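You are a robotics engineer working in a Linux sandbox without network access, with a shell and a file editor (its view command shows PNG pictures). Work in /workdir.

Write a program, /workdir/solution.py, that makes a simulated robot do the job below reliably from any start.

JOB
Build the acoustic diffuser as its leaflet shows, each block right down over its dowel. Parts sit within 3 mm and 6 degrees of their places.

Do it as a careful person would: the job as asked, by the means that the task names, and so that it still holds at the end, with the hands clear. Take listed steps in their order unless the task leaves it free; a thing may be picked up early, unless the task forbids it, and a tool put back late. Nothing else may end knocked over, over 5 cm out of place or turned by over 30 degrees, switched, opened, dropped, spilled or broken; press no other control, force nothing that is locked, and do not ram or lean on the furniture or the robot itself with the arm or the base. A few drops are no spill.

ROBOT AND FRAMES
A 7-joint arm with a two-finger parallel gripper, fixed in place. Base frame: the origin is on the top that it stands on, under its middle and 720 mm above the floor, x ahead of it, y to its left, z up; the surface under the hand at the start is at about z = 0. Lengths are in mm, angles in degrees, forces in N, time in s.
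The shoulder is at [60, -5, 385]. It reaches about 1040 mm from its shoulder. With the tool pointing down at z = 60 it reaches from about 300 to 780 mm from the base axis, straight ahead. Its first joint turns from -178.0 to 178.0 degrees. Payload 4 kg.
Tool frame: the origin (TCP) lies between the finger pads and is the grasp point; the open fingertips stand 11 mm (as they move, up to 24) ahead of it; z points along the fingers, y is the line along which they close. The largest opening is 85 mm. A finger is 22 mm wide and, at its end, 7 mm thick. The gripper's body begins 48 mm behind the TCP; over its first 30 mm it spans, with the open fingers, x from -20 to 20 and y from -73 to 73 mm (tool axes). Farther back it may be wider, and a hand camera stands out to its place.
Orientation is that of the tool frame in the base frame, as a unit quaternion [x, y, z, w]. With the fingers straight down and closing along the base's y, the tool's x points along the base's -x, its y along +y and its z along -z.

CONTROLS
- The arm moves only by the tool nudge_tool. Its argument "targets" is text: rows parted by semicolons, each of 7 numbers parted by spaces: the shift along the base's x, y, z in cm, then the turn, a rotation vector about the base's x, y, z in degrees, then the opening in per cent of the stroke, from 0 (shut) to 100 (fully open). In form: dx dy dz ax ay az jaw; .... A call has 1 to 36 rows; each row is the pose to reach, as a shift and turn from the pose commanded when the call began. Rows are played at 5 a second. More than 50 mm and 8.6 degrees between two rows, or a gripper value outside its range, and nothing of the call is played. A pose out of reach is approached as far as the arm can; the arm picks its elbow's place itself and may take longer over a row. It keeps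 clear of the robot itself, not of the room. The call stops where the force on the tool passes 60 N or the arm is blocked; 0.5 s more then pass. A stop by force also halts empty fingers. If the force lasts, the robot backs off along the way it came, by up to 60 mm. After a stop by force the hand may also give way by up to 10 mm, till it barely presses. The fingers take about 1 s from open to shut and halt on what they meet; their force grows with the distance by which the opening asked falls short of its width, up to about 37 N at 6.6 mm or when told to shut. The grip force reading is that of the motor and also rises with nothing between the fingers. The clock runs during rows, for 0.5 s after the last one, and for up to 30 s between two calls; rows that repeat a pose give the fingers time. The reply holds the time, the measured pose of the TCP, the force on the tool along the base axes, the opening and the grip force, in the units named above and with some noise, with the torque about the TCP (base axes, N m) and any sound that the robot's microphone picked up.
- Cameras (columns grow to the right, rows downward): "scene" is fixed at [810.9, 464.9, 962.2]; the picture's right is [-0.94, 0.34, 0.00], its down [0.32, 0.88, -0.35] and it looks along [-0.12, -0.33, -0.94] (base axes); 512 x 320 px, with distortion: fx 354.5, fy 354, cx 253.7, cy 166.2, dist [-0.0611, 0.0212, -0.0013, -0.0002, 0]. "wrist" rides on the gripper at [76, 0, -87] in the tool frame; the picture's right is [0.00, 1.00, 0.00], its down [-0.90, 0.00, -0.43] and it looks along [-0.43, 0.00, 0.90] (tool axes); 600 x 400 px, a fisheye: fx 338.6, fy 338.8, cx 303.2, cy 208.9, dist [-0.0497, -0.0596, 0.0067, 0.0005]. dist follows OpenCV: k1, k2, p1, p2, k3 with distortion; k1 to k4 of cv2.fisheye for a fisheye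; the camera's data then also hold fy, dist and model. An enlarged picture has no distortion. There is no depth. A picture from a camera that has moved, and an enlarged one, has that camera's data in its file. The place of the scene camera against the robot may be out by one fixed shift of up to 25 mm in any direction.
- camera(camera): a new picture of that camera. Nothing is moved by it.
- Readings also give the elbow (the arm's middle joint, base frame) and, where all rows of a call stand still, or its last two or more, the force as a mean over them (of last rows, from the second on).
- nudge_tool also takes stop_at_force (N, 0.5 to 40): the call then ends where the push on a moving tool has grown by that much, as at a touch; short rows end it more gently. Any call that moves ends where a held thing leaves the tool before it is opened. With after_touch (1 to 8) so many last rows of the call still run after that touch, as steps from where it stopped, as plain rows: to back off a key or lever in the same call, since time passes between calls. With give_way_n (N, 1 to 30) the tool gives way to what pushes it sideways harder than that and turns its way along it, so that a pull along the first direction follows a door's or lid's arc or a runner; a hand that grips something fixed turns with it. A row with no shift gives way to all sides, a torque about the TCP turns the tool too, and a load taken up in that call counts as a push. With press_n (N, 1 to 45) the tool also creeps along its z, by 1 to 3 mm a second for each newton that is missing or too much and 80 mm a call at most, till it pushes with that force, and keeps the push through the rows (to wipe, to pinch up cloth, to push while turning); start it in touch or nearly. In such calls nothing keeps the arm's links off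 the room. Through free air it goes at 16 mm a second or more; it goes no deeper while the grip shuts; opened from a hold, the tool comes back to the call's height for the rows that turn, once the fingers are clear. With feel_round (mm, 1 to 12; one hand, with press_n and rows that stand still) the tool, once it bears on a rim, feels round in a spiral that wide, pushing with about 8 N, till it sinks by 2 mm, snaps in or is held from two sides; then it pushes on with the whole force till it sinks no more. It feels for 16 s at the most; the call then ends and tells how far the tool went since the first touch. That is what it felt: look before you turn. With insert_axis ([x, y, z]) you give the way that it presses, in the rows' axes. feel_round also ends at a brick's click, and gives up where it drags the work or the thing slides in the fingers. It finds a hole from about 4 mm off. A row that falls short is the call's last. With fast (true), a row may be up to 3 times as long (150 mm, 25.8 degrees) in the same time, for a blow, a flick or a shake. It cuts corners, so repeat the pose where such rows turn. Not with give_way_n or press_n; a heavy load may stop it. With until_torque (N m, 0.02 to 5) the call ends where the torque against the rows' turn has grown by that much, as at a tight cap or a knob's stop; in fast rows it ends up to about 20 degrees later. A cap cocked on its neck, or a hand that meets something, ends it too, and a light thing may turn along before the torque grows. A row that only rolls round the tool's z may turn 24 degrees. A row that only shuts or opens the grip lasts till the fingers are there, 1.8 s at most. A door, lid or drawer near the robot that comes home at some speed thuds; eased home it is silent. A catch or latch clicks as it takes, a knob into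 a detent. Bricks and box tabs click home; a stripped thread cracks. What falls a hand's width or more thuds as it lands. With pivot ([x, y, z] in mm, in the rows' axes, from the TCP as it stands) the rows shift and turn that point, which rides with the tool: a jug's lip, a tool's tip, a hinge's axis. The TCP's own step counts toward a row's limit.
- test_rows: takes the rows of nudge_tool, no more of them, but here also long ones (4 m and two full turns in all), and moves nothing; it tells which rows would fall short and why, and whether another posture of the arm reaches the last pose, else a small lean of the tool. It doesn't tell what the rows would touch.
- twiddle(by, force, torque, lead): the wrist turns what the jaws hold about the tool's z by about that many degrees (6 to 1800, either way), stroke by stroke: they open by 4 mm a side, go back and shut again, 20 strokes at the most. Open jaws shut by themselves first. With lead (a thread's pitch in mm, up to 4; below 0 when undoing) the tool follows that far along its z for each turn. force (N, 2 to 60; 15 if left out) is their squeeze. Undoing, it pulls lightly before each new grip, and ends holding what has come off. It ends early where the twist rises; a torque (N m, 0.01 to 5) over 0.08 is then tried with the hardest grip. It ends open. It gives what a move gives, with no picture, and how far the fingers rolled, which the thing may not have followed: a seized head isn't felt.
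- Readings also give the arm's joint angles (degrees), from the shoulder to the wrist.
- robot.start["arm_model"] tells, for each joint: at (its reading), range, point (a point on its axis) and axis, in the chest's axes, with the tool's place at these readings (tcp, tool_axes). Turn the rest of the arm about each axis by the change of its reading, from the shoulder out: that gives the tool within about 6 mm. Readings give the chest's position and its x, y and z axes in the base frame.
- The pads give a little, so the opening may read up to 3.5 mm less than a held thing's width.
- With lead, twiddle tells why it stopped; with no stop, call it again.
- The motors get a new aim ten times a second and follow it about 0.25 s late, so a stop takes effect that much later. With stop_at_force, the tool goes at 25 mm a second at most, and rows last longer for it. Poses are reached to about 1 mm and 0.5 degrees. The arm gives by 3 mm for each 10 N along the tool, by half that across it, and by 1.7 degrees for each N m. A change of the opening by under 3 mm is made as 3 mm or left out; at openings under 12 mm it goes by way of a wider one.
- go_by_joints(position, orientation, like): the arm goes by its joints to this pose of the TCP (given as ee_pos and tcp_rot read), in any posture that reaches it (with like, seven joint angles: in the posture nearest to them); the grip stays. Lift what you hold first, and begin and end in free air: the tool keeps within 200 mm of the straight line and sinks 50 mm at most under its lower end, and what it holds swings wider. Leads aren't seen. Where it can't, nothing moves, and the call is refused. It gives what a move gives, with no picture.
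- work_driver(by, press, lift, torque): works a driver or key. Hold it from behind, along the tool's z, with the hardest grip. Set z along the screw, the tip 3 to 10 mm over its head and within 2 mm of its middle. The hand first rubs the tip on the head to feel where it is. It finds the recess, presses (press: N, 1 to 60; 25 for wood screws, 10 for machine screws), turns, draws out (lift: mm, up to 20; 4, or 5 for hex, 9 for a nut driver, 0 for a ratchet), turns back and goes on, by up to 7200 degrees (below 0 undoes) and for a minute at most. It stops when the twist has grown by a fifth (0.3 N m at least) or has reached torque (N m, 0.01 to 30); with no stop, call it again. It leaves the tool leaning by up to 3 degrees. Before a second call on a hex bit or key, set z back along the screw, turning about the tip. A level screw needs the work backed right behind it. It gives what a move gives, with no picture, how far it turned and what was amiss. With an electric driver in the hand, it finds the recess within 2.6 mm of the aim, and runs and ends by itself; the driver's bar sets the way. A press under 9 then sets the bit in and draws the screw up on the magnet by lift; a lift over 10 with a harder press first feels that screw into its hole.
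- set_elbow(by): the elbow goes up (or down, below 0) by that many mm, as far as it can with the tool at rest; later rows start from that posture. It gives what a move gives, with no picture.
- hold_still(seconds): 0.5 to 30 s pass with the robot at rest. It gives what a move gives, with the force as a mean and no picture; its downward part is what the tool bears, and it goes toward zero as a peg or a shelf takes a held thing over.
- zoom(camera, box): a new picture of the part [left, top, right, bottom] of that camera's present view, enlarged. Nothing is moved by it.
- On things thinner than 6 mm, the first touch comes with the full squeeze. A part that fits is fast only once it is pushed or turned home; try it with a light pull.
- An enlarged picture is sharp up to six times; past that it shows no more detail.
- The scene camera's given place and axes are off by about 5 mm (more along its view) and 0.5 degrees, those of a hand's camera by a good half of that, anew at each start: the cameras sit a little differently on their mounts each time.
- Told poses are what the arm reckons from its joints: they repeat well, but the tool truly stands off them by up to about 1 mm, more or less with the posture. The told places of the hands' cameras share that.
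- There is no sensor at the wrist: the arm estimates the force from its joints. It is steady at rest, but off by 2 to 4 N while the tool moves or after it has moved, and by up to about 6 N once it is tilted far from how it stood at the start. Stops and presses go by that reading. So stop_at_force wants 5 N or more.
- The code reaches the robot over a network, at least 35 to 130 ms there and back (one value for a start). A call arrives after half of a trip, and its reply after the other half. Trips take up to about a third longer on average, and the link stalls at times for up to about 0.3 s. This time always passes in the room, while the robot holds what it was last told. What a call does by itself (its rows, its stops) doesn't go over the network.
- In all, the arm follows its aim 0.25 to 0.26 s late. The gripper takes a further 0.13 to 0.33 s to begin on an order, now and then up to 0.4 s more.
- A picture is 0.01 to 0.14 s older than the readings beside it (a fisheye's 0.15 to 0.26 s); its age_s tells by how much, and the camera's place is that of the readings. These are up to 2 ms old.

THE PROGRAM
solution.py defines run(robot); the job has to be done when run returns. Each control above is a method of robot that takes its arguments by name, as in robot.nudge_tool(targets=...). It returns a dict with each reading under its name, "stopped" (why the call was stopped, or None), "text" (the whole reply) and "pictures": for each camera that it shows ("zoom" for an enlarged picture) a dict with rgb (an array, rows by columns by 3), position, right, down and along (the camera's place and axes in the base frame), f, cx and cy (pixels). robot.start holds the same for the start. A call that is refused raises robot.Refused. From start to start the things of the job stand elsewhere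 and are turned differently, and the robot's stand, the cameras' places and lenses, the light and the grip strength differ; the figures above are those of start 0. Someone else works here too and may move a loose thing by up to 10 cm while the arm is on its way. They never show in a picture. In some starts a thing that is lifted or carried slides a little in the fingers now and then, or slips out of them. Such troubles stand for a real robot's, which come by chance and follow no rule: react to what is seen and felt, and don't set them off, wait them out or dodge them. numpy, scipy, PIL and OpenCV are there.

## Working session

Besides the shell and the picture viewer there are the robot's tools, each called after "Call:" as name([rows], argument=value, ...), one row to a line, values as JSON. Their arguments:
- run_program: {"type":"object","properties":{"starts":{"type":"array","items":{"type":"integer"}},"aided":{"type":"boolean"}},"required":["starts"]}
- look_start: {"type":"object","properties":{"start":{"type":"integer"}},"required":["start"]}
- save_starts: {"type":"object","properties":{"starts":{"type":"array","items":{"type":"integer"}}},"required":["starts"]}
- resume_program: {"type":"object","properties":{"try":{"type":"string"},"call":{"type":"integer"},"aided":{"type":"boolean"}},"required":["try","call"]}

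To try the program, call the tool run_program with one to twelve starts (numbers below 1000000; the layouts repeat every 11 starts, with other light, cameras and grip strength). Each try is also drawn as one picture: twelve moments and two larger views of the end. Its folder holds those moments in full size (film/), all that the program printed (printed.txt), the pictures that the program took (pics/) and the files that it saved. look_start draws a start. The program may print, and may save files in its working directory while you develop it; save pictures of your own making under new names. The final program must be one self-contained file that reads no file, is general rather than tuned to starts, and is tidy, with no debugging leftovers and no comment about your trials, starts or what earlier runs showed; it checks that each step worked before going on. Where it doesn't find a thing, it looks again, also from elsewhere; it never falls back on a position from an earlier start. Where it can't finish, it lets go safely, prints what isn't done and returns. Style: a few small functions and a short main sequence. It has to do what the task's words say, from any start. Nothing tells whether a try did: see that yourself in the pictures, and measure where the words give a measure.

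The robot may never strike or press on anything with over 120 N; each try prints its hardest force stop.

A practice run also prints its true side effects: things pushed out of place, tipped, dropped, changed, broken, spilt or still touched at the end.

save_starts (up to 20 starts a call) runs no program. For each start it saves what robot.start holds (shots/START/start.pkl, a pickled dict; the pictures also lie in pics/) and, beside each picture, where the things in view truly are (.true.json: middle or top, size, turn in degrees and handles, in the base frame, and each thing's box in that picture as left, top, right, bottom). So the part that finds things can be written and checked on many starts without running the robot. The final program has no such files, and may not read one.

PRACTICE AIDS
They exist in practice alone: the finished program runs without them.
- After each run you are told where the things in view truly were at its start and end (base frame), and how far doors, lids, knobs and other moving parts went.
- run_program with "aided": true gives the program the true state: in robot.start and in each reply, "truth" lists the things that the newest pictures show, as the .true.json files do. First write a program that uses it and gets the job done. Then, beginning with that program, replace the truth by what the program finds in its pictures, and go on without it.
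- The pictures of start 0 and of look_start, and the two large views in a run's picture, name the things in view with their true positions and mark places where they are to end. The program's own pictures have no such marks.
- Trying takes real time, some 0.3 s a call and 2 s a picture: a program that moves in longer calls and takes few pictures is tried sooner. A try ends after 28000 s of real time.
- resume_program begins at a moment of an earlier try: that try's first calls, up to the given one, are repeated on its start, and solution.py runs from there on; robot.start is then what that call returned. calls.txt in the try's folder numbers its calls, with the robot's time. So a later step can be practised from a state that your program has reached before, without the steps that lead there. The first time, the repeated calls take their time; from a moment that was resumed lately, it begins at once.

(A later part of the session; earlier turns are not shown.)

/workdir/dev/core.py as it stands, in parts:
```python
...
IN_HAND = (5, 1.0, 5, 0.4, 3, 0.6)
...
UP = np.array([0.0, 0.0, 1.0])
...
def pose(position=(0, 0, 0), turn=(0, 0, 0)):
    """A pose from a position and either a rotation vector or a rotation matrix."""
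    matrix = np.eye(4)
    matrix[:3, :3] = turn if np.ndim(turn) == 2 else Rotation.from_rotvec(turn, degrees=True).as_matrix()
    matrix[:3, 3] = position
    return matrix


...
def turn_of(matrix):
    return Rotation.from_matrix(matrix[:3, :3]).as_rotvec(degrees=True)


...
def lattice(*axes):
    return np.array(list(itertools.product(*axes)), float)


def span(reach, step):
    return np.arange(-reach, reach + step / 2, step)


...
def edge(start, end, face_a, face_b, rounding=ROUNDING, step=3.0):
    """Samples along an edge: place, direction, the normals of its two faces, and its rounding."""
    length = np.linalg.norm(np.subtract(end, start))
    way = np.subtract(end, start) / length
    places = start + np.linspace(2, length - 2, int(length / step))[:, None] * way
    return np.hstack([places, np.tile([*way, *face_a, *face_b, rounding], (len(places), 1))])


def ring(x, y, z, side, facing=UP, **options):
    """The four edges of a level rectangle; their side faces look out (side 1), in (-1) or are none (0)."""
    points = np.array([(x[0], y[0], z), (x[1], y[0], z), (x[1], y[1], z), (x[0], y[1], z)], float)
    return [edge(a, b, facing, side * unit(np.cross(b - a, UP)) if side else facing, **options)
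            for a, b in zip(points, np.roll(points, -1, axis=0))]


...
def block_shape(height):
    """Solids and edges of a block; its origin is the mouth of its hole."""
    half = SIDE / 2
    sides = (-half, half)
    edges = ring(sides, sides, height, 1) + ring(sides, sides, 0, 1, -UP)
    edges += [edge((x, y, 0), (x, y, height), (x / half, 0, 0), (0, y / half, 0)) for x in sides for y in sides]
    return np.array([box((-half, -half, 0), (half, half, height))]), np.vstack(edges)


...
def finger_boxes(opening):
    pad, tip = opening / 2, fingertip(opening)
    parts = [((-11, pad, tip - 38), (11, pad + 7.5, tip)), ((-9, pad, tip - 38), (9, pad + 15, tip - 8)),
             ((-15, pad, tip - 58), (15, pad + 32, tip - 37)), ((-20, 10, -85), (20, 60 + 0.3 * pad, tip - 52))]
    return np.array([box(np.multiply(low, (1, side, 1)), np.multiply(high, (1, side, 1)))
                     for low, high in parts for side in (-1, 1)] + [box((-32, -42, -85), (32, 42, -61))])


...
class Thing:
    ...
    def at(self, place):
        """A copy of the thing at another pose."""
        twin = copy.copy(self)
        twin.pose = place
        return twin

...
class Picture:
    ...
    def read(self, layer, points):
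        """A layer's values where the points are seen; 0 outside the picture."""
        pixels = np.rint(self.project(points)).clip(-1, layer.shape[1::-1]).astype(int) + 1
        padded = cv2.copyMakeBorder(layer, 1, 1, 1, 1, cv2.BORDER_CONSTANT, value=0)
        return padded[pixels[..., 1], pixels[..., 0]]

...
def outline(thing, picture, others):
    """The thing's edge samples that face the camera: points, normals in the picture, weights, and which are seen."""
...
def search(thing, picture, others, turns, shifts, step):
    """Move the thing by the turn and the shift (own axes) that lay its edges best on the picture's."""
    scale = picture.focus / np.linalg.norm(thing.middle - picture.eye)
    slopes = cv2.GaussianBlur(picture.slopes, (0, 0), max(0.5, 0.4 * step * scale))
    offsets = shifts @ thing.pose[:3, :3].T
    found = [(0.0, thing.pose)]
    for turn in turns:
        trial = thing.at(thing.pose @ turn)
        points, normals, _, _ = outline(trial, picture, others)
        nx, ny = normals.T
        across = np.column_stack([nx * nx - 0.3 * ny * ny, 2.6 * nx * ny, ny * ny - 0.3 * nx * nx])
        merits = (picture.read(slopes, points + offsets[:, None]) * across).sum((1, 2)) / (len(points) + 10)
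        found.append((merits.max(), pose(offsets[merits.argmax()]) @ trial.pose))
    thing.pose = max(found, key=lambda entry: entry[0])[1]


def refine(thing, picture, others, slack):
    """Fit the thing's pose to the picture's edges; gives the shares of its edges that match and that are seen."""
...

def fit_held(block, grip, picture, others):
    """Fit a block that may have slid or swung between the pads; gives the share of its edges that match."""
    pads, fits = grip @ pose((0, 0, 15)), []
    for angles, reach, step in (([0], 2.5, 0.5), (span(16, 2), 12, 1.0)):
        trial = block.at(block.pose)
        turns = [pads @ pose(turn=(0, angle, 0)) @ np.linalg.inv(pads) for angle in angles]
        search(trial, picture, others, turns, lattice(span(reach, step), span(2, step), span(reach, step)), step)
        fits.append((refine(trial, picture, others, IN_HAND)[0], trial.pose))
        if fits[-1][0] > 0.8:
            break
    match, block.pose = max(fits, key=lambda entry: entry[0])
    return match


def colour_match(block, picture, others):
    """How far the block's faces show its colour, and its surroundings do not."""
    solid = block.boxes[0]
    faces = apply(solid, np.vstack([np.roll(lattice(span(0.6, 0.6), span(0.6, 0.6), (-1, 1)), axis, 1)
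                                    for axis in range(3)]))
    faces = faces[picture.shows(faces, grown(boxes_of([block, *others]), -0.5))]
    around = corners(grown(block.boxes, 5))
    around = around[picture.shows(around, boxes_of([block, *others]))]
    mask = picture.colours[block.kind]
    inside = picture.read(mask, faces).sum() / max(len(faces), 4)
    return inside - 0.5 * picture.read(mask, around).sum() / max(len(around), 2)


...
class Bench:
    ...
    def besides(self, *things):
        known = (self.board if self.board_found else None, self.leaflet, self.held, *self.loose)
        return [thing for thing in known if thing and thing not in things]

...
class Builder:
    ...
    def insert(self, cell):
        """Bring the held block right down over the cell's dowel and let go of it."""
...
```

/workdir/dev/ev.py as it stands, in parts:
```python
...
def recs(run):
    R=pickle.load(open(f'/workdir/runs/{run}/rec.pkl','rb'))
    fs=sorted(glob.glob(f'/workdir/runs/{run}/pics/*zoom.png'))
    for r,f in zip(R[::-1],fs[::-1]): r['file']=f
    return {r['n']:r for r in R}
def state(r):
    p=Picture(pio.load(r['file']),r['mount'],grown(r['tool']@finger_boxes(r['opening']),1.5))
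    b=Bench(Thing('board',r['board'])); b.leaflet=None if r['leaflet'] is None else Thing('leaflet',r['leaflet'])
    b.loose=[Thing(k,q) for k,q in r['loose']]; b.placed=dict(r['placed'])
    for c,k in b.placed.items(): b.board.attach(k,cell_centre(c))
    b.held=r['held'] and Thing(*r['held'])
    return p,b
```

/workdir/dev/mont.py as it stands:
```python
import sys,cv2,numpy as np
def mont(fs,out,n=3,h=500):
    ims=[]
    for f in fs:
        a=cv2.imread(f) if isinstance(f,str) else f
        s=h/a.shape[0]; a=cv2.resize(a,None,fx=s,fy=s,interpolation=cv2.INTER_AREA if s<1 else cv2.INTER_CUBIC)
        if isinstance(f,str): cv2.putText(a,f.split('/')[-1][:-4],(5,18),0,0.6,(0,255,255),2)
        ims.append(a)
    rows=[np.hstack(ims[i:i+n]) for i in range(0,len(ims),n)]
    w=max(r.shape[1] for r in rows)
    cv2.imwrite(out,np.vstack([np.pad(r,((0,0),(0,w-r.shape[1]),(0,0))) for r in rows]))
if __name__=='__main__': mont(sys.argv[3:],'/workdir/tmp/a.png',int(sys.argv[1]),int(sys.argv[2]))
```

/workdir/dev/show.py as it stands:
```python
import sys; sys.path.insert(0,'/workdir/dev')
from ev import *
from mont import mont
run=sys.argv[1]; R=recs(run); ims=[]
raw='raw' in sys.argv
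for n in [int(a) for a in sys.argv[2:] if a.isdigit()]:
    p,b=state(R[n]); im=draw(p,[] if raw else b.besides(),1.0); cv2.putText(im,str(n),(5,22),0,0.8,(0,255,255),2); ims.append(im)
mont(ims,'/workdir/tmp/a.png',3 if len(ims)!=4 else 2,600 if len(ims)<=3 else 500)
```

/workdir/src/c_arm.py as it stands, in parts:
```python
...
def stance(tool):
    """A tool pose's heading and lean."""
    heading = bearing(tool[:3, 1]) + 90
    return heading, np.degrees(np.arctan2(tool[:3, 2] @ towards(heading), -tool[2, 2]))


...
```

View /workdir/tmp/b.png

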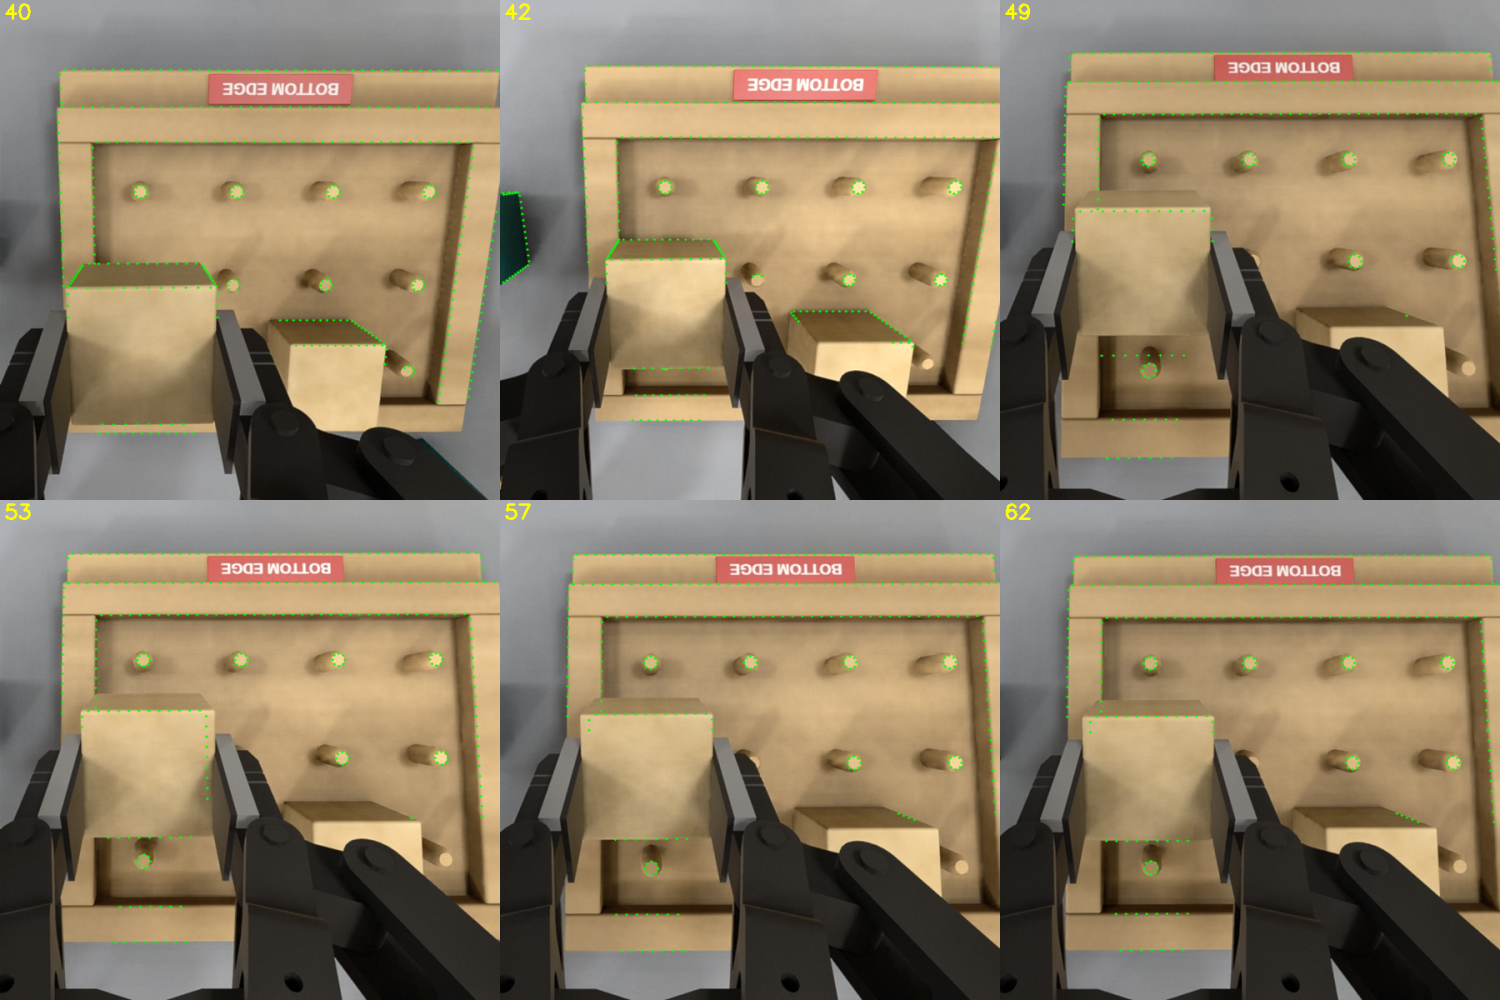

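```bash
cd /workdir; python3 dev/show.py 013_start15 67 69 71 83 103 108 2>&1 | tail -1; grep -c . runs/013_start15/log.txt; python3 - <<'E'
import sys; sys.path.insert(0,'/workdir/dev')
from ev import *
R=recs('013_start15'); print(list(R)[:50])
for n in (65,67,69,71,83):
    if n in R: print(n,[t for t in R[n]['truth'] if 'short' in t['name'] or 'board' in t['name']], R[n]['held'] and R[n]['held'][1][:3,3], R[n]['board'][:3,3])
E
```

```text
KeyError: 108
108
[14, 16, 20, 22, 24, 30, 32, 36, 41, 43, 45, 47, 51, 53, 55, 61, 63, 67, 69, 71, 75, 79, 83, 87, 92, 97, 103, 110, 112, 114, 116, 118, 120, 122, 124, 126, 128, 130, 132, 134, 136, 138, 140, 142, 144, 146, 148, 150, 152, 154]
67 [{'name': 'diffuser board', 'centre': [602.0, 112.0, 17.0], 'size': [185.0, 162.0, 34.0], 'yaw': 57.0, 'tilt': 0, 'foot_top_z': [0.0, 34.0]}, {'name': 'short diffuser block', 'centre': [553.0, 121.0, 35.0], 'size': [38.0, 38.0, 30.0], 'yaw': 58.0, 'tilt': 0, 'foot_top_z': [20.0, 50.0]}, {'name': 'short diffuser block', 'centre': [627.0, 166.0, 35.0], 'size': [38.0, 38.0, 30.0], 'yaw': 58.0, 'tilt': 0, 'foot_top_z': [20.0, 50.0]}, {'name': 'short diffuser block', 'centre': [855.0, -4.0, 15.0], 'size': [38.0, 38.0, 30.0], 'yaw': 117.0, 'tilt': 0, 'foot_top_z': [0.0, 30.0]}] [854.71  -5.02  -0.24] [602.27 112.34   0.36]
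69 [{'name': 'diffuser board', 'centre': [602.0, 112.0, 17.0], 'size': [185.0, 162.0, 34.0], 'yaw': 57.0, 'tilt': 0, 'foot_top_z': [0.0, 34.0]}, {'name': 'short diffuser block', 'centre': [553.0, 121.0, 35.0], 'size': [38.0, 38.0, 30.0], 'yaw': 58.0, 'tilt': 0, 'foot_top_z': [20.0, 50.0]}, {'name': 'short diffuser block', 'centre': [627.0, 166.0, 35.0], 'size': [38.0, 38.0, 30.0], 'yaw': 58.0, 'tilt': 0, 'foot_top_z': [20.0, 50.0]}, {'name': 'short diffuser block', 'centre': [597.0, 47.0, 75.0], 'size': [38.0, 38.0, 30.0], 'yaw': 58.0, 'tilt': 5, 'foot_top_z': [58.0, 91.0]}] [596.96  46.28  75.4 ] [602.27 112.34   0.36]
71 [{'name': 'diffuser board', 'centre': [602.0, 112.0, 17.0], 'size': [185.0, 162.0, 34.0], 'yaw': 58.0, 'tilt': 0, 'foot_top_z': [0.0, 34.0]}, {'name': 'short diffuser block', 'centre': [553.0, 121.0, 35.0], 'size': [38.0, 38.0, 30.0], 'yaw': 58.0, 'tilt': 0, 'foot_top_z': [20.0, 50.0]}, {'name': 'short diffuser block', 'centre': [627.0, 166.0, 35.0], 'size': [38.0, 38.0, 30.0], 'yaw': 58.0, 'tilt': 0, 'foot_top_z': [20.0, 50.0]}, {'name': 'short diffuser block', 'centre': [596.0, 48.0, 42.0], 'size': [38.0, 38.0, 30.0], 'yaw': 57.0, 'tilt': 9, 'foot_top_z': [24.0, 60.0]}] [596.82  44.41  40.45] [602.27 111.96   0.58]
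83 [{'name': 'diffuser board', 'centre': [603.0, 117.0, 19.0], 'size': [185.0, 162.0, 34.0], 'yaw': 58.0, 'tilt': 1, 'foot_top_z': [0.0, 39.0]}, {'name': 'short diffuser block', 'centre': [553.0, 126.0, 37.0], 'size': [38.0, 38.0, 30.0], 'yaw': 58.0, 'tilt': 1, 'foot_top_z': [21.0, 52.0]}, {'name': 'short diffuser block', 'centre': [627.0, 171.0, 36.0], 'size': [38.0, 38.0, 30.0], 'yaw': 58.0, 'tilt': 1, 'foot_top_z': [21.0, 52.0]}, {'name': 'short diffuser block', 'centre': [597.0, 52.0, 42.0], 'size': [38.0, 38.0, 30.0], 'yaw': 58.0, 'tilt': 9, 'foot_top_z': [24.0, 60.0]}] [598.5   50.05  37.58] [602.98 115.58   2.47]
```

```bash
cd /workdir; cat > tmp/t10.py <<'E'
import sys; sys.path.insert(0,'dev')
from ev import *
import collections
rows=[]
for run in sys.argv[1:]:
    R=recs(run); last=None
    for n,r in R.items():
        if not r['held']: last=None; continue
        k=r['held'][0]
        T=[t for t in r['truth'] if t['name'].startswith(k+' diff')]
        if not T: continue
        t=min(T,key=lambda t:np.linalg.norm(t['centre']-r['tool'][:3,3]))
        if last is None: last=r['grip']; L=round(stance(last)[1]); cnt=0
        cnt+=1
        if cnt>5 or t['tilt']>20: continue
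        p,b=state(r)
        h=b.held.at(r['tool']@np.linalg.inv(last))
        m=fit_held(h,last,p,b.besides(b.held),r['tool']) if fit_held.__code__.co_argcount>4 else fit_held(h,last,p,b.besides(b.held))
        new=np.linalg.inv(h.pose)@r['tool']; d=last@np.linalg.inv(new); last=new
        tilt=np.degrees(np.arccos(h.pose[2,2]))
        e=h.pose[:3,:3].T@(h.middle-t['centre'])
        rows.append((run,n,k,L,m,tilt,t['tilt'],e,np.r_[d[:3,3],turn_of(d)],cnt))
G=collections.defaultdict(list)
for r in rows: G[(r[2]=='short',r[3])].append(r)
for k in sorted(G):
    g=G[k]; ch=np.array([r[8] for r in g if r[9]>1])
    print(k,len(g),'match p10 %.2f'%np.percentile([r[4] for r in g],10),'tilt err p50/p90/max',np.percentile([abs(r[5]-r[6]) for r in g],[50,90,100]),'z',np.percentile([r[7][2] for r in g],[5,50,95]),'chg p80',np.percentile(abs(ch),80,axis=0))
for r in rows:
    if abs(r[5]-r[6])>1.3 or abs(r[7]).max()>2.6 or r[4]<0.7 or abs(r[8][4])>2: print(r[0][4:],r[1],r[2],r[3],'m %.2f tilt %.1f/%d'%r[4:7],r[7],r[8])
E
python3 tmp/t10.py 013_start{11,12,13,14,15,16,17,19,20,21}
```

```text
(False, 0) 124 match p10 0.86 tilt err p50/p90/max [0.32 0.58 1.15] z [-1.43 -0.47  0.45] chg p80 [0.4  0.45 0.68 0.09 0.33 0.05]
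(False, 8) 60 match p10 0.90 tilt err p50/p90/max [0.31 0.56 0.83] z [-0.96 -0.18  0.52] chg p80 [0.41 0.43 0.7  0.08 0.3  0.05]
(False, 15) 31 match p10 0.88 tilt err p50/p90/max [0.28 0.43 0.53] z [-1.01 -0.17  0.58] chg p80 [0.48 0.5  0.39 0.06 0.19 0.04]
(False, 20) 8 match p10 0.93 tilt err p50/p90/max [0.26 0.35 0.37] z [-1.35 -0.32  0.39] chg p80 [0.27 0.33 1.1  0.04 0.2  0.04]Traceback (most recent call last):
  File "/workdir/tmp/t10.py", line 27, in <module>
    print(k,len(g),'match p10 %.2f'%np.percentile([r[4] for r in g],10),'tilt err p50/p90/max',np.percentile([abs(r[5]-r[6]) for r in g],[50,90,100]),'z',np.percentile([r[7][2] for r in g],[5,50,95]),'chg p80',np.percentile(abs(ch),80,axis=0))
                                                                                                                                                                                                                  ~~~~~~~~~~~~~^^^^^^^^^^^^^^^^^^^
    return _quantile_unchecked(
        a, q, axis, out, overwrite_input, method, keepdims, weights)
    return _ureduce(a,
                    func=_quantile_ureduce_func,
    ...<5 lines>...
                    overwrite_input=overwrite_input,
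                    method=method)
    r = func(a, **kwargs)
    result = _quantile(arr,
                       quantiles=q,
    ...<2 lines>...
                       out=out,
                       weights=wgt)
    slices_having_nans = np.isnan(arr[-1, ...])
                                  ~~~^^^^^^^^^
IndexError: index -1 is out of bounds for axis 0 with size 0
```

```bash
cd /workdir; sed -i "s/ch=np.array(\[r\[8\] for r in g if r\[9\]>1\])/ch=np.array([r[8] for r in g if r[9]>1] or [np.zeros(6)])/" tmp/t10.py
python3 - <<'E'
s=open('src/a_head.py').read()
s=s.replace("((-20, 10, -85), (20, 60 + 0.3 * pad, tip - 52))","((-20, 2 + 0.62 * pad, -85), (20, 60 + 0.3 * pad, tip - 52))")
s=s.replace("""    edges = ring(sides, sides, height, 1) + ring(sides, sides, 0, 1, -UP)
""","""    edges = ring(sides, sides, height, 1, step=2) + ring(sides, sides, 0, 1, -UP, step=2)
""")
s=s.replace("places = start + np.linspace(2, length - 2, int(length / step))","places = start + np.linspace(1.5, length - 1.5, int(length / step))")
open('src/a_head.py','w').write(s)
s=open('src/b_vision.py').read()
a=s.index('def fit_held('); b=s.index('def colour_match(')
s=s[:a]+'''def fit_held(block, grip, picture, others):
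    """Fit a block that may have slid or swung between the pads; gives the share of its edges that match."""
    pads, fits = grip @ pose((0, 0, 15)), []
    for angles, reach, step, bonus in (([0], 2.5, 0.5, 1.08), (span(12, 2), 10, 1.0, 1.0)):
        trial = block.at(block.pose)
        turns = [pads @ pose(turn=(0, angle, 0)) @ np.linalg.inv(pads) for angle in angles]
        search(trial, picture, others, turns, lattice(span(reach, step), span(2, step), span(reach, step)), step)
        match = refine(trial, picture, others, IN_HAND)[0]
        fits.append((bonus * match * len(outline(trial, picture, others)[0]), match, trial.pose))
        if match > 0.92:
            break
    _, match, block.pose = max(fits, key=lambda entry: entry[0])
    return match


'''+s[b:]
s=s.replace("merits = (picture.read(slopes, points + offsets[:, None]) * across).sum((1, 2)) / (len(points) + 10)","merits = (picture.read(slopes, points + offsets[:, None]) * across).sum((1, 2)) / np.sqrt(len(points) + 10)")
open('src/b_vision.py','w').write(s)
E
cat src/[a-z]_*.py > dev/core.py; python3 tmp/t10.py 013_start{11,12,13,14,15,16,17,19,20,21}
```

```text
(False, 0) 124 match p10 0.85 tilt err p50/p90/max [0.31 0.57 0.99] z [-1.35 -0.39  0.51] chg p80 [0.39 0.46 0.68 0.08 0.32 0.07]
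(False, 8) 60 match p10 0.87 tilt err p50/p90/max [0.31 0.58 0.85] z [-0.95 -0.14  0.54] chg p80 [0.43 0.42 0.77 0.1  0.31 0.07]
(False, 15) 31 match p10 0.84 tilt err p50/p90/max [0.28 0.44 0.56] z [-1.   -0.14  0.62] chg p80 [0.49 0.5  0.39 0.05 0.19 0.06]
(False, 20) 8 match p10 0.93 tilt err p50/p90/max [0.29 0.37 0.4 ] z [-1.21 -0.29  0.31] chg p80 [0.25 0.34 0.89 0.03 0.22 0.03]
(False, 25) 1 match p10 0.99 tilt err p50/p90/max [0.1 0.1 0.1] z [-0.16 -0.16 -0.16] chg p80 [0. 0. 0. 0. 0. 0.]
(False, 35) 4 match p10 1.00 tilt err p50/p90/max [0.31 0.39 0.43] z [-0.63 -0.38 -0.07] chg p80 [0.34 0.22 0.27 0.03 0.07 0.05]
(True, 0) 39 match p10 0.92 tilt err p50/p90/max [0.74 0.9  1.01] z [-0.45  0.16  0.67] chg p80 [0.48 0.45 0.35 0.04 0.76 0.08]
(True, 8) 18 match p10 0.93 tilt err p50/p90/max [0.61 0.77 0.78] z [0.02 0.47 0.8 ] chg p80 [0.4  0.47 0.69 0.07 0.33 0.09]
(True, 15) 31 match p10 0.85 tilt err p50/p90/max [0.48 0.72 1.09] z [-0.47  0.22  0.79] chg p80 [0.45 0.42 0.83 0.04 0.58 0.09]
(True, 20) 8 match p10 0.67 tilt err p50/p90/max [2.54 8.21 8.35] z [-0.14  5.73 12.86] chg p80 [0.86 0.27 0.6  0.02 0.56 0.15]
(True, 25) 8 match p10 0.75 tilt err p50/p90/max [0.36 1.95 2.19] z [-0.84  0.01  0.59] chg p80 [0.62 0.66 0.61 0.02 1.43 0.09]
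start13 85 short 25 m 0.76 tilt 2.8/1 [-0.51 -0.08  0.67] [ 0.97  0.33 -0.26 -0.03 -2.97  0.09]
start13 92 short 25 m 0.73 tilt 3.2/1 [-0.24  0.72  0.44] [ 0.47 -0.06  0.57  0.01 -0.34 -0.04]
start14 58 short 15 m 0.99 tilt 4.7/5 [-0.87  1.08  0.55] [-1.1   0.2  -3.83  0.01  4.03  0.06]
start15 69 short 20 m 0.57 tilt 0.7/5 [-0.45  1.44 13.53] [-0.86  2.11 -1.97 -0.02  0.56  0.16]
start15 71 short 20 m 0.81 tilt 0.9/9 [ 2.95  1.93 11.63] [ 5.44  0.08 -0.6   0.01  3.23 -0.05]
start15 75 short 20 m 0.83 tilt 0.7/9 [ 2.91  2.98 11.1 ] [-0.17  0.17 -0.39  0.01 -0.37 -0.13]
start15 79 short 20 m 0.71 tilt 1.6/9 [ 2.66  2.08 11.46] [ 0.18 -0.    0.12  0.   -0.38 -0.03]
```

```bash
cd /workdir && ls && wc -l src/*.py && cat dev/build.sh && cat src/a_head.py
```

```text
__pycache__
dev
pics
runs
shots
solution.py
src
start0
tmp
  250 src/a_head.py
  289 src/b_vision.py
  128 src/c_arm.py
  106 src/d_bench.py
   54 src/e_plan.py
  237 src/f_skills.py
   21 src/g_main.py
 1085 total
#!/bin/bash
# usage: build.sh [extra files]
cd /workdir; cat src/[a-z]_*.py "$@" > solution.py; python3 -m py_compile solution.py
"""Build the acoustic diffuser: read the leaflet's plan, then set each block over its dowel.

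Things are found by colour and measured by fitting their edges in enlarged pictures.
Lengths are in mm, angles in degrees and forces in N; poses are 4 x 4 matrices.
"""
import copy
import itertools
from functools import cached_property

import cv2
import numpy as np
from scipy import ndimage
from scipy.optimize import least_squares
from scipy.spatial.transform import Rotation

# The kit. The kinds of block are listed in the order of the leaflet's steps.
HEIGHTS = {"short": 30.0, "low": 55.0, "medium": 80.0, "tall": 105.0}
SIDE, PITCH, ROUNDING = 38.0, 39.0, 0.8
FLOOR, RIM, DOWEL_TOP = 20.0, 28.0, 34.0
CELLS = [(column, row) for row in range(3) for column in range(4)]

# The robot.
SHOULDER = np.array([60.0, 0.0, 385.0])
UPPER_ARM, FOREARM, HAND = 421.0, 314.0, 310.0
PICK_OPENING, RELEASE_OPENING = 54.0, 47.0
LEANS = (0, 8, 15, 20, 25, 30, 35)
LOOKOUT, CARRY = 330.0, 145.0

# How far a fit may leave its first guess: shifts along, then turns about, the thing's own axes.
ON_TABLE = (10, 10, 1.0, 0.3, 0.3, 10)
IN_HAND = (5, 1.0, 5, 0.4, 3, 0.6)
FREE = (10, 10, 10, 3, 3, 10)

UP = np.array([0.0, 0.0, 1.0])


class Trouble(Exception):
    """A step did not work out."""


# ---------------------------------------------------------------- geometry

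def pose(position=(0, 0, 0), turn=(0, 0, 0)):
    """A pose from a position and either a rotation vector or a rotation matrix."""
    matrix = np.eye(4)
    matrix[:3, :3] = turn if np.ndim(turn) == 2 else Rotation.from_rotvec(turn, degrees=True).as_matrix()
    matrix[:3, 3] = position
    return matrix


def spin(angle):
    return pose(turn=(0, 0, angle))


def raised(place, by):
    return pose((0, 0, by)) @ place


def turn_of(matrix):
    return Rotation.from_matrix(matrix[:3, :3]).as_rotvec(degrees=True)


def apply(matrix, points):
    return np.atleast_2d(points) @ matrix[..., :3, :3].swapaxes(-1, -2) + matrix[..., None, :3, 3]


def unit(vectors):
    return vectors / (np.linalg.norm(vectors, axis=-1, keepdims=True) + 1e-12)


def wrap(angle, period=360.0):
    return (angle + period / 2) % period - period / 2


def bearing(vector):
    return np.degrees(np.arctan2(vector[1], vector[0]))


def towards(angle):
    return spin(angle)[:3, 0]


def apart(a, b):
    """The horizontal distance between two poses."""
    return np.linalg.norm(a[:2, 3] - b[:2, 3])


def lattice(*axes):
    return np.array(list(itertools.product(*axes)), float)


def span(reach, step):
    return np.arange(-reach, reach + step / 2, step)


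def box(low, high):
    """A solid box, as the matrix that maps the cube from -1 to 1 onto it."""
    return pose(np.add(low, high) / 2, np.diag(np.abs(np.subtract(high, low)) / 2))


def corners(boxes):
    return apply(boxes, lattice((-1, 1), (-1, 1), (-1, 1))).reshape(-1, 3)


def grown(boxes, by):
    boxes = boxes.copy()
    boxes[:, :3, :3] *= 1 + by / np.linalg.norm(boxes[:, :3, :3], axis=1, keepdims=True)
    return boxes


def hidden(points, eye, boxes):
    """For each point, whether a box stands between it and the eye."""
    inverse = np.linalg.inv(boxes)
    start = apply(inverse, points)
    way = apply(inverse, eye) - start + 1e-9
    near, far = (-1 - start) / way, (1 - start) / way
    enter, leave = np.minimum(near, far).max(-1), np.maximum(near, far).min(-1)
    return ((leave > np.maximum(enter, 0)) & (enter < 1)).any(0)


def gap(these, those):
    """The least separation between two sets of boxes; below 0 where they overlap."""
    a, b = np.broadcast_arrays(these[:, None, :3].swapaxes(2, 3), those[None, :, :3].swapaxes(2, 3))
    crossed = np.cross(a[:, :, :3, None], b[:, :, None, :3]).reshape(len(these), len(those), 9, 3)
    axes = unit(np.concatenate([a[:, :, :3], b[:, :, :3], crossed + 1e-6], axis=2))
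    extents = np.concatenate([a[:, :, 3:] - b[:, :, 3:], a[:, :, :3], b[:, :, :3]], axis=2)
    along = np.abs(axes @ extents.swapaxes(2, 3))
    return (along[..., 0] - along[..., 1:].sum(-1)).max(-1).min()


# ---------------------------------------------------------------- shapes

def edge(start, end, face_a, face_b, rounding=ROUNDING, step=3.0):
    """Samples along an edge: place, direction, the normals of its two faces, and its rounding."""
    length = np.linalg.norm(np.subtract(end, start))
    way = np.subtract(end, start) / length
    places = start + np.linspace(1.5, length - 1.5, int(length / step))[:, None] * way
    return np.hstack([places, np.tile([*way, *face_a, *face_b, rounding], (len(places), 1))])


def ring(x, y, z, side, facing=UP, **options):
    """The four edges of a level rectangle; their side faces look out (side 1), in (-1) or are none (0)."""
    points = np.array([(x[0], y[0], z), (x[1], y[0], z), (x[1], y[1], z), (x[0], y[1], z)], float)
    return [edge(a, b, facing, side * unit(np.cross(b - a, UP)) if side else facing, **options)
            for a, b in zip(points, np.roll(points, -1, axis=0))]


def cell_centre(cell):
    """A dowel's foot in the board's frame, whose -y side bears the label."""
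    return np.array([(cell[0] - 1.5) * PITCH, (cell[1] - 1) * PITCH + 8, FLOOR])


def block_shape(height):
    """Solids and edges of a block; its origin is the mouth of its hole."""
    half = SIDE / 2
    sides = (-half, half)
    edges = ring(sides, sides, height, 1, step=2) + ring(sides, sides, 0, 1, -UP, step=2)
    edges += [edge((x, y, 0), (x, y, height), (x / half, 0, 0), (0, y / half, 0)) for x in sides for y in sides]
    return np.array([box((-half, -half, 0), (half, half, height))]), np.vstack(edges)


def board_shape():
    """A tray with twelve dowels and, on its -y side, a ledge that bears the label."""
    x, y = 92.2, 80.7
    solids = [box((-x, -y, 0), (x, y, FLOOR))]
    solids += [box((left, 16 - y, FLOOR), (left + 14, y, RIM)) for left in (-x, x - 14)]
    solids += [box((-x, front, FLOOR), (x, front + 14, RIM)) for front in (16 - y, y - 14)]
    edges = ring((-x, x), (16 - y, y), RIM, 1, step=4) + ring((14 - x, x - 14), (30 - y, y - 14), RIM, -1, step=4)
    edges += [line for i, line in enumerate(ring((-x, x), (-y, 15 - y), FLOOR, 1, step=4)) if i != 2]
    for cell in CELLS:
        foot = cell_centre(cell)
        solids.append(box(foot - (4, 4, 0), foot + (4, 4, DOWEL_TOP - FLOOR)))
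        edges += [[*(foot + 2.5 * towards(angle) + (DOWEL_TOP - FLOOR + 0.01) * UP), *towards(angle + 90), *UP, *UP, 0]
                  for angle in range(0, 360, 45)]
    return np.array(solids), np.vstack(edges)


SHEET = pose((0, -96.0, 4.0), (60, 0, 0))
PLAN = SHEET @ pose((127.0, 64.0, 0), np.diag((0.64, 0.64, 0)))


def leaflet_shape():
    """A sheet that leans on a stand; the plan on it is the board, drawn smaller."""
    solids = [SHEET @ box((-210, 0, -4), (210, 302, 0)), box((-170, -15, 0), (170, 97, 130))]
    lines = ring((-210, 210), (0, 302), 0, 0, rounding=0, step=8)
    drawn = ring((-92.5, 92.5), (-81, 81), 0, 0, rounding=0, step=6)
    drawn += [edge((x, -50, 0), (x, 66, 0), UP, UP, 0, 6) for x in span(78, PITCH)]
    drawn += [edge((-78, y, 0), (78, y, 0), UP, UP, 0, 6) for y in span(58.5, PITCH) + 8]
    edges = np.vstack(lines + drawn)
    count = sum(map(len, lines))
    edges[:count, :3], edges[count:, :3] = apply(SHEET, edges[:count, :3]), apply(PLAN, edges[count:, :3])
    edges[:, 3:12] = (edges[:, 3:12].reshape(-1, 3) @ SHEET[:3, :3].T).reshape(-1, 9)
    return np.array(solids), edges


SHAPES = {"board": board_shape(), "leaflet": leaflet_shape(),
          **{kind: block_shape(height) for kind, height in HEIGHTS.items()}}
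TABLE = np.array([box((-2000, -2000, -50), (2000, 2000, 0))])


def fingertip(opening):
    """How far the fingertips stand ahead of the TCP."""
    return np.sqrt(57.5 ** 2 - (opening / 2 - 5.7) ** 2) - 33


def finger_boxes(opening):
    pad, tip = opening / 2, fingertip(opening)
    parts = [((-11, pad, tip - 38), (11, pad + 7.5, tip)), ((-9, pad, tip - 38), (9, pad + 15, tip - 8)),
             ((-15, pad, tip - 58), (15, pad + 32, tip - 37)), ((-20, 2 + 0.62 * pad, -85), (20, 60 + 0.3 * pad, tip - 52))]
    return np.array([box(np.multiply(low, (1, side, 1)), np.multiply(high, (1, side, 1)))
                     for low, high in parts for side in (-1, 1)] + [box((-32, -42, -85), (32, 42, -61))])


WRIST_BOXES = np.array([box((-39, -42, -145), (39, 42, -75)), box((-56, -24, -130), (-30, 24, -80)),
                        box((30, -16, -120), (98, 16, -80)), box((0, -47, -190), (80, 47, -145)),
                        box((-47, -47, -355), (47, 47, -135))])


class Thing:
    """A board, leaflet or block at a pose in the base frame."""

    def __init__(self, kind, place):
        self.kind, self.pose = kind, place
        self.solids, self.edges = SHAPES[kind]

    def at(self, place):
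        """A copy of the thing at another pose."""
        twin = copy.copy(self)
        twin.pose = place
        return twin

    def attach(self, kind, position):
        """Make an upright block part of this thing's shape."""
        solids, edges = SHAPES[kind]
        self.solids = np.concatenate([self.solids, pose(position) @ solids])
        self.edges = np.vstack([self.edges, edges + np.pad(position, (0, 10))])

    @property
    def boxes(self):
        return self.pose @ self.solids

    @property
    def middle(self):
        return self.boxes[0, :3, 3]


def boxes_of(things):
    return np.concatenate([thing.boxes for thing in things] + [np.empty((0, 4, 4))])
```

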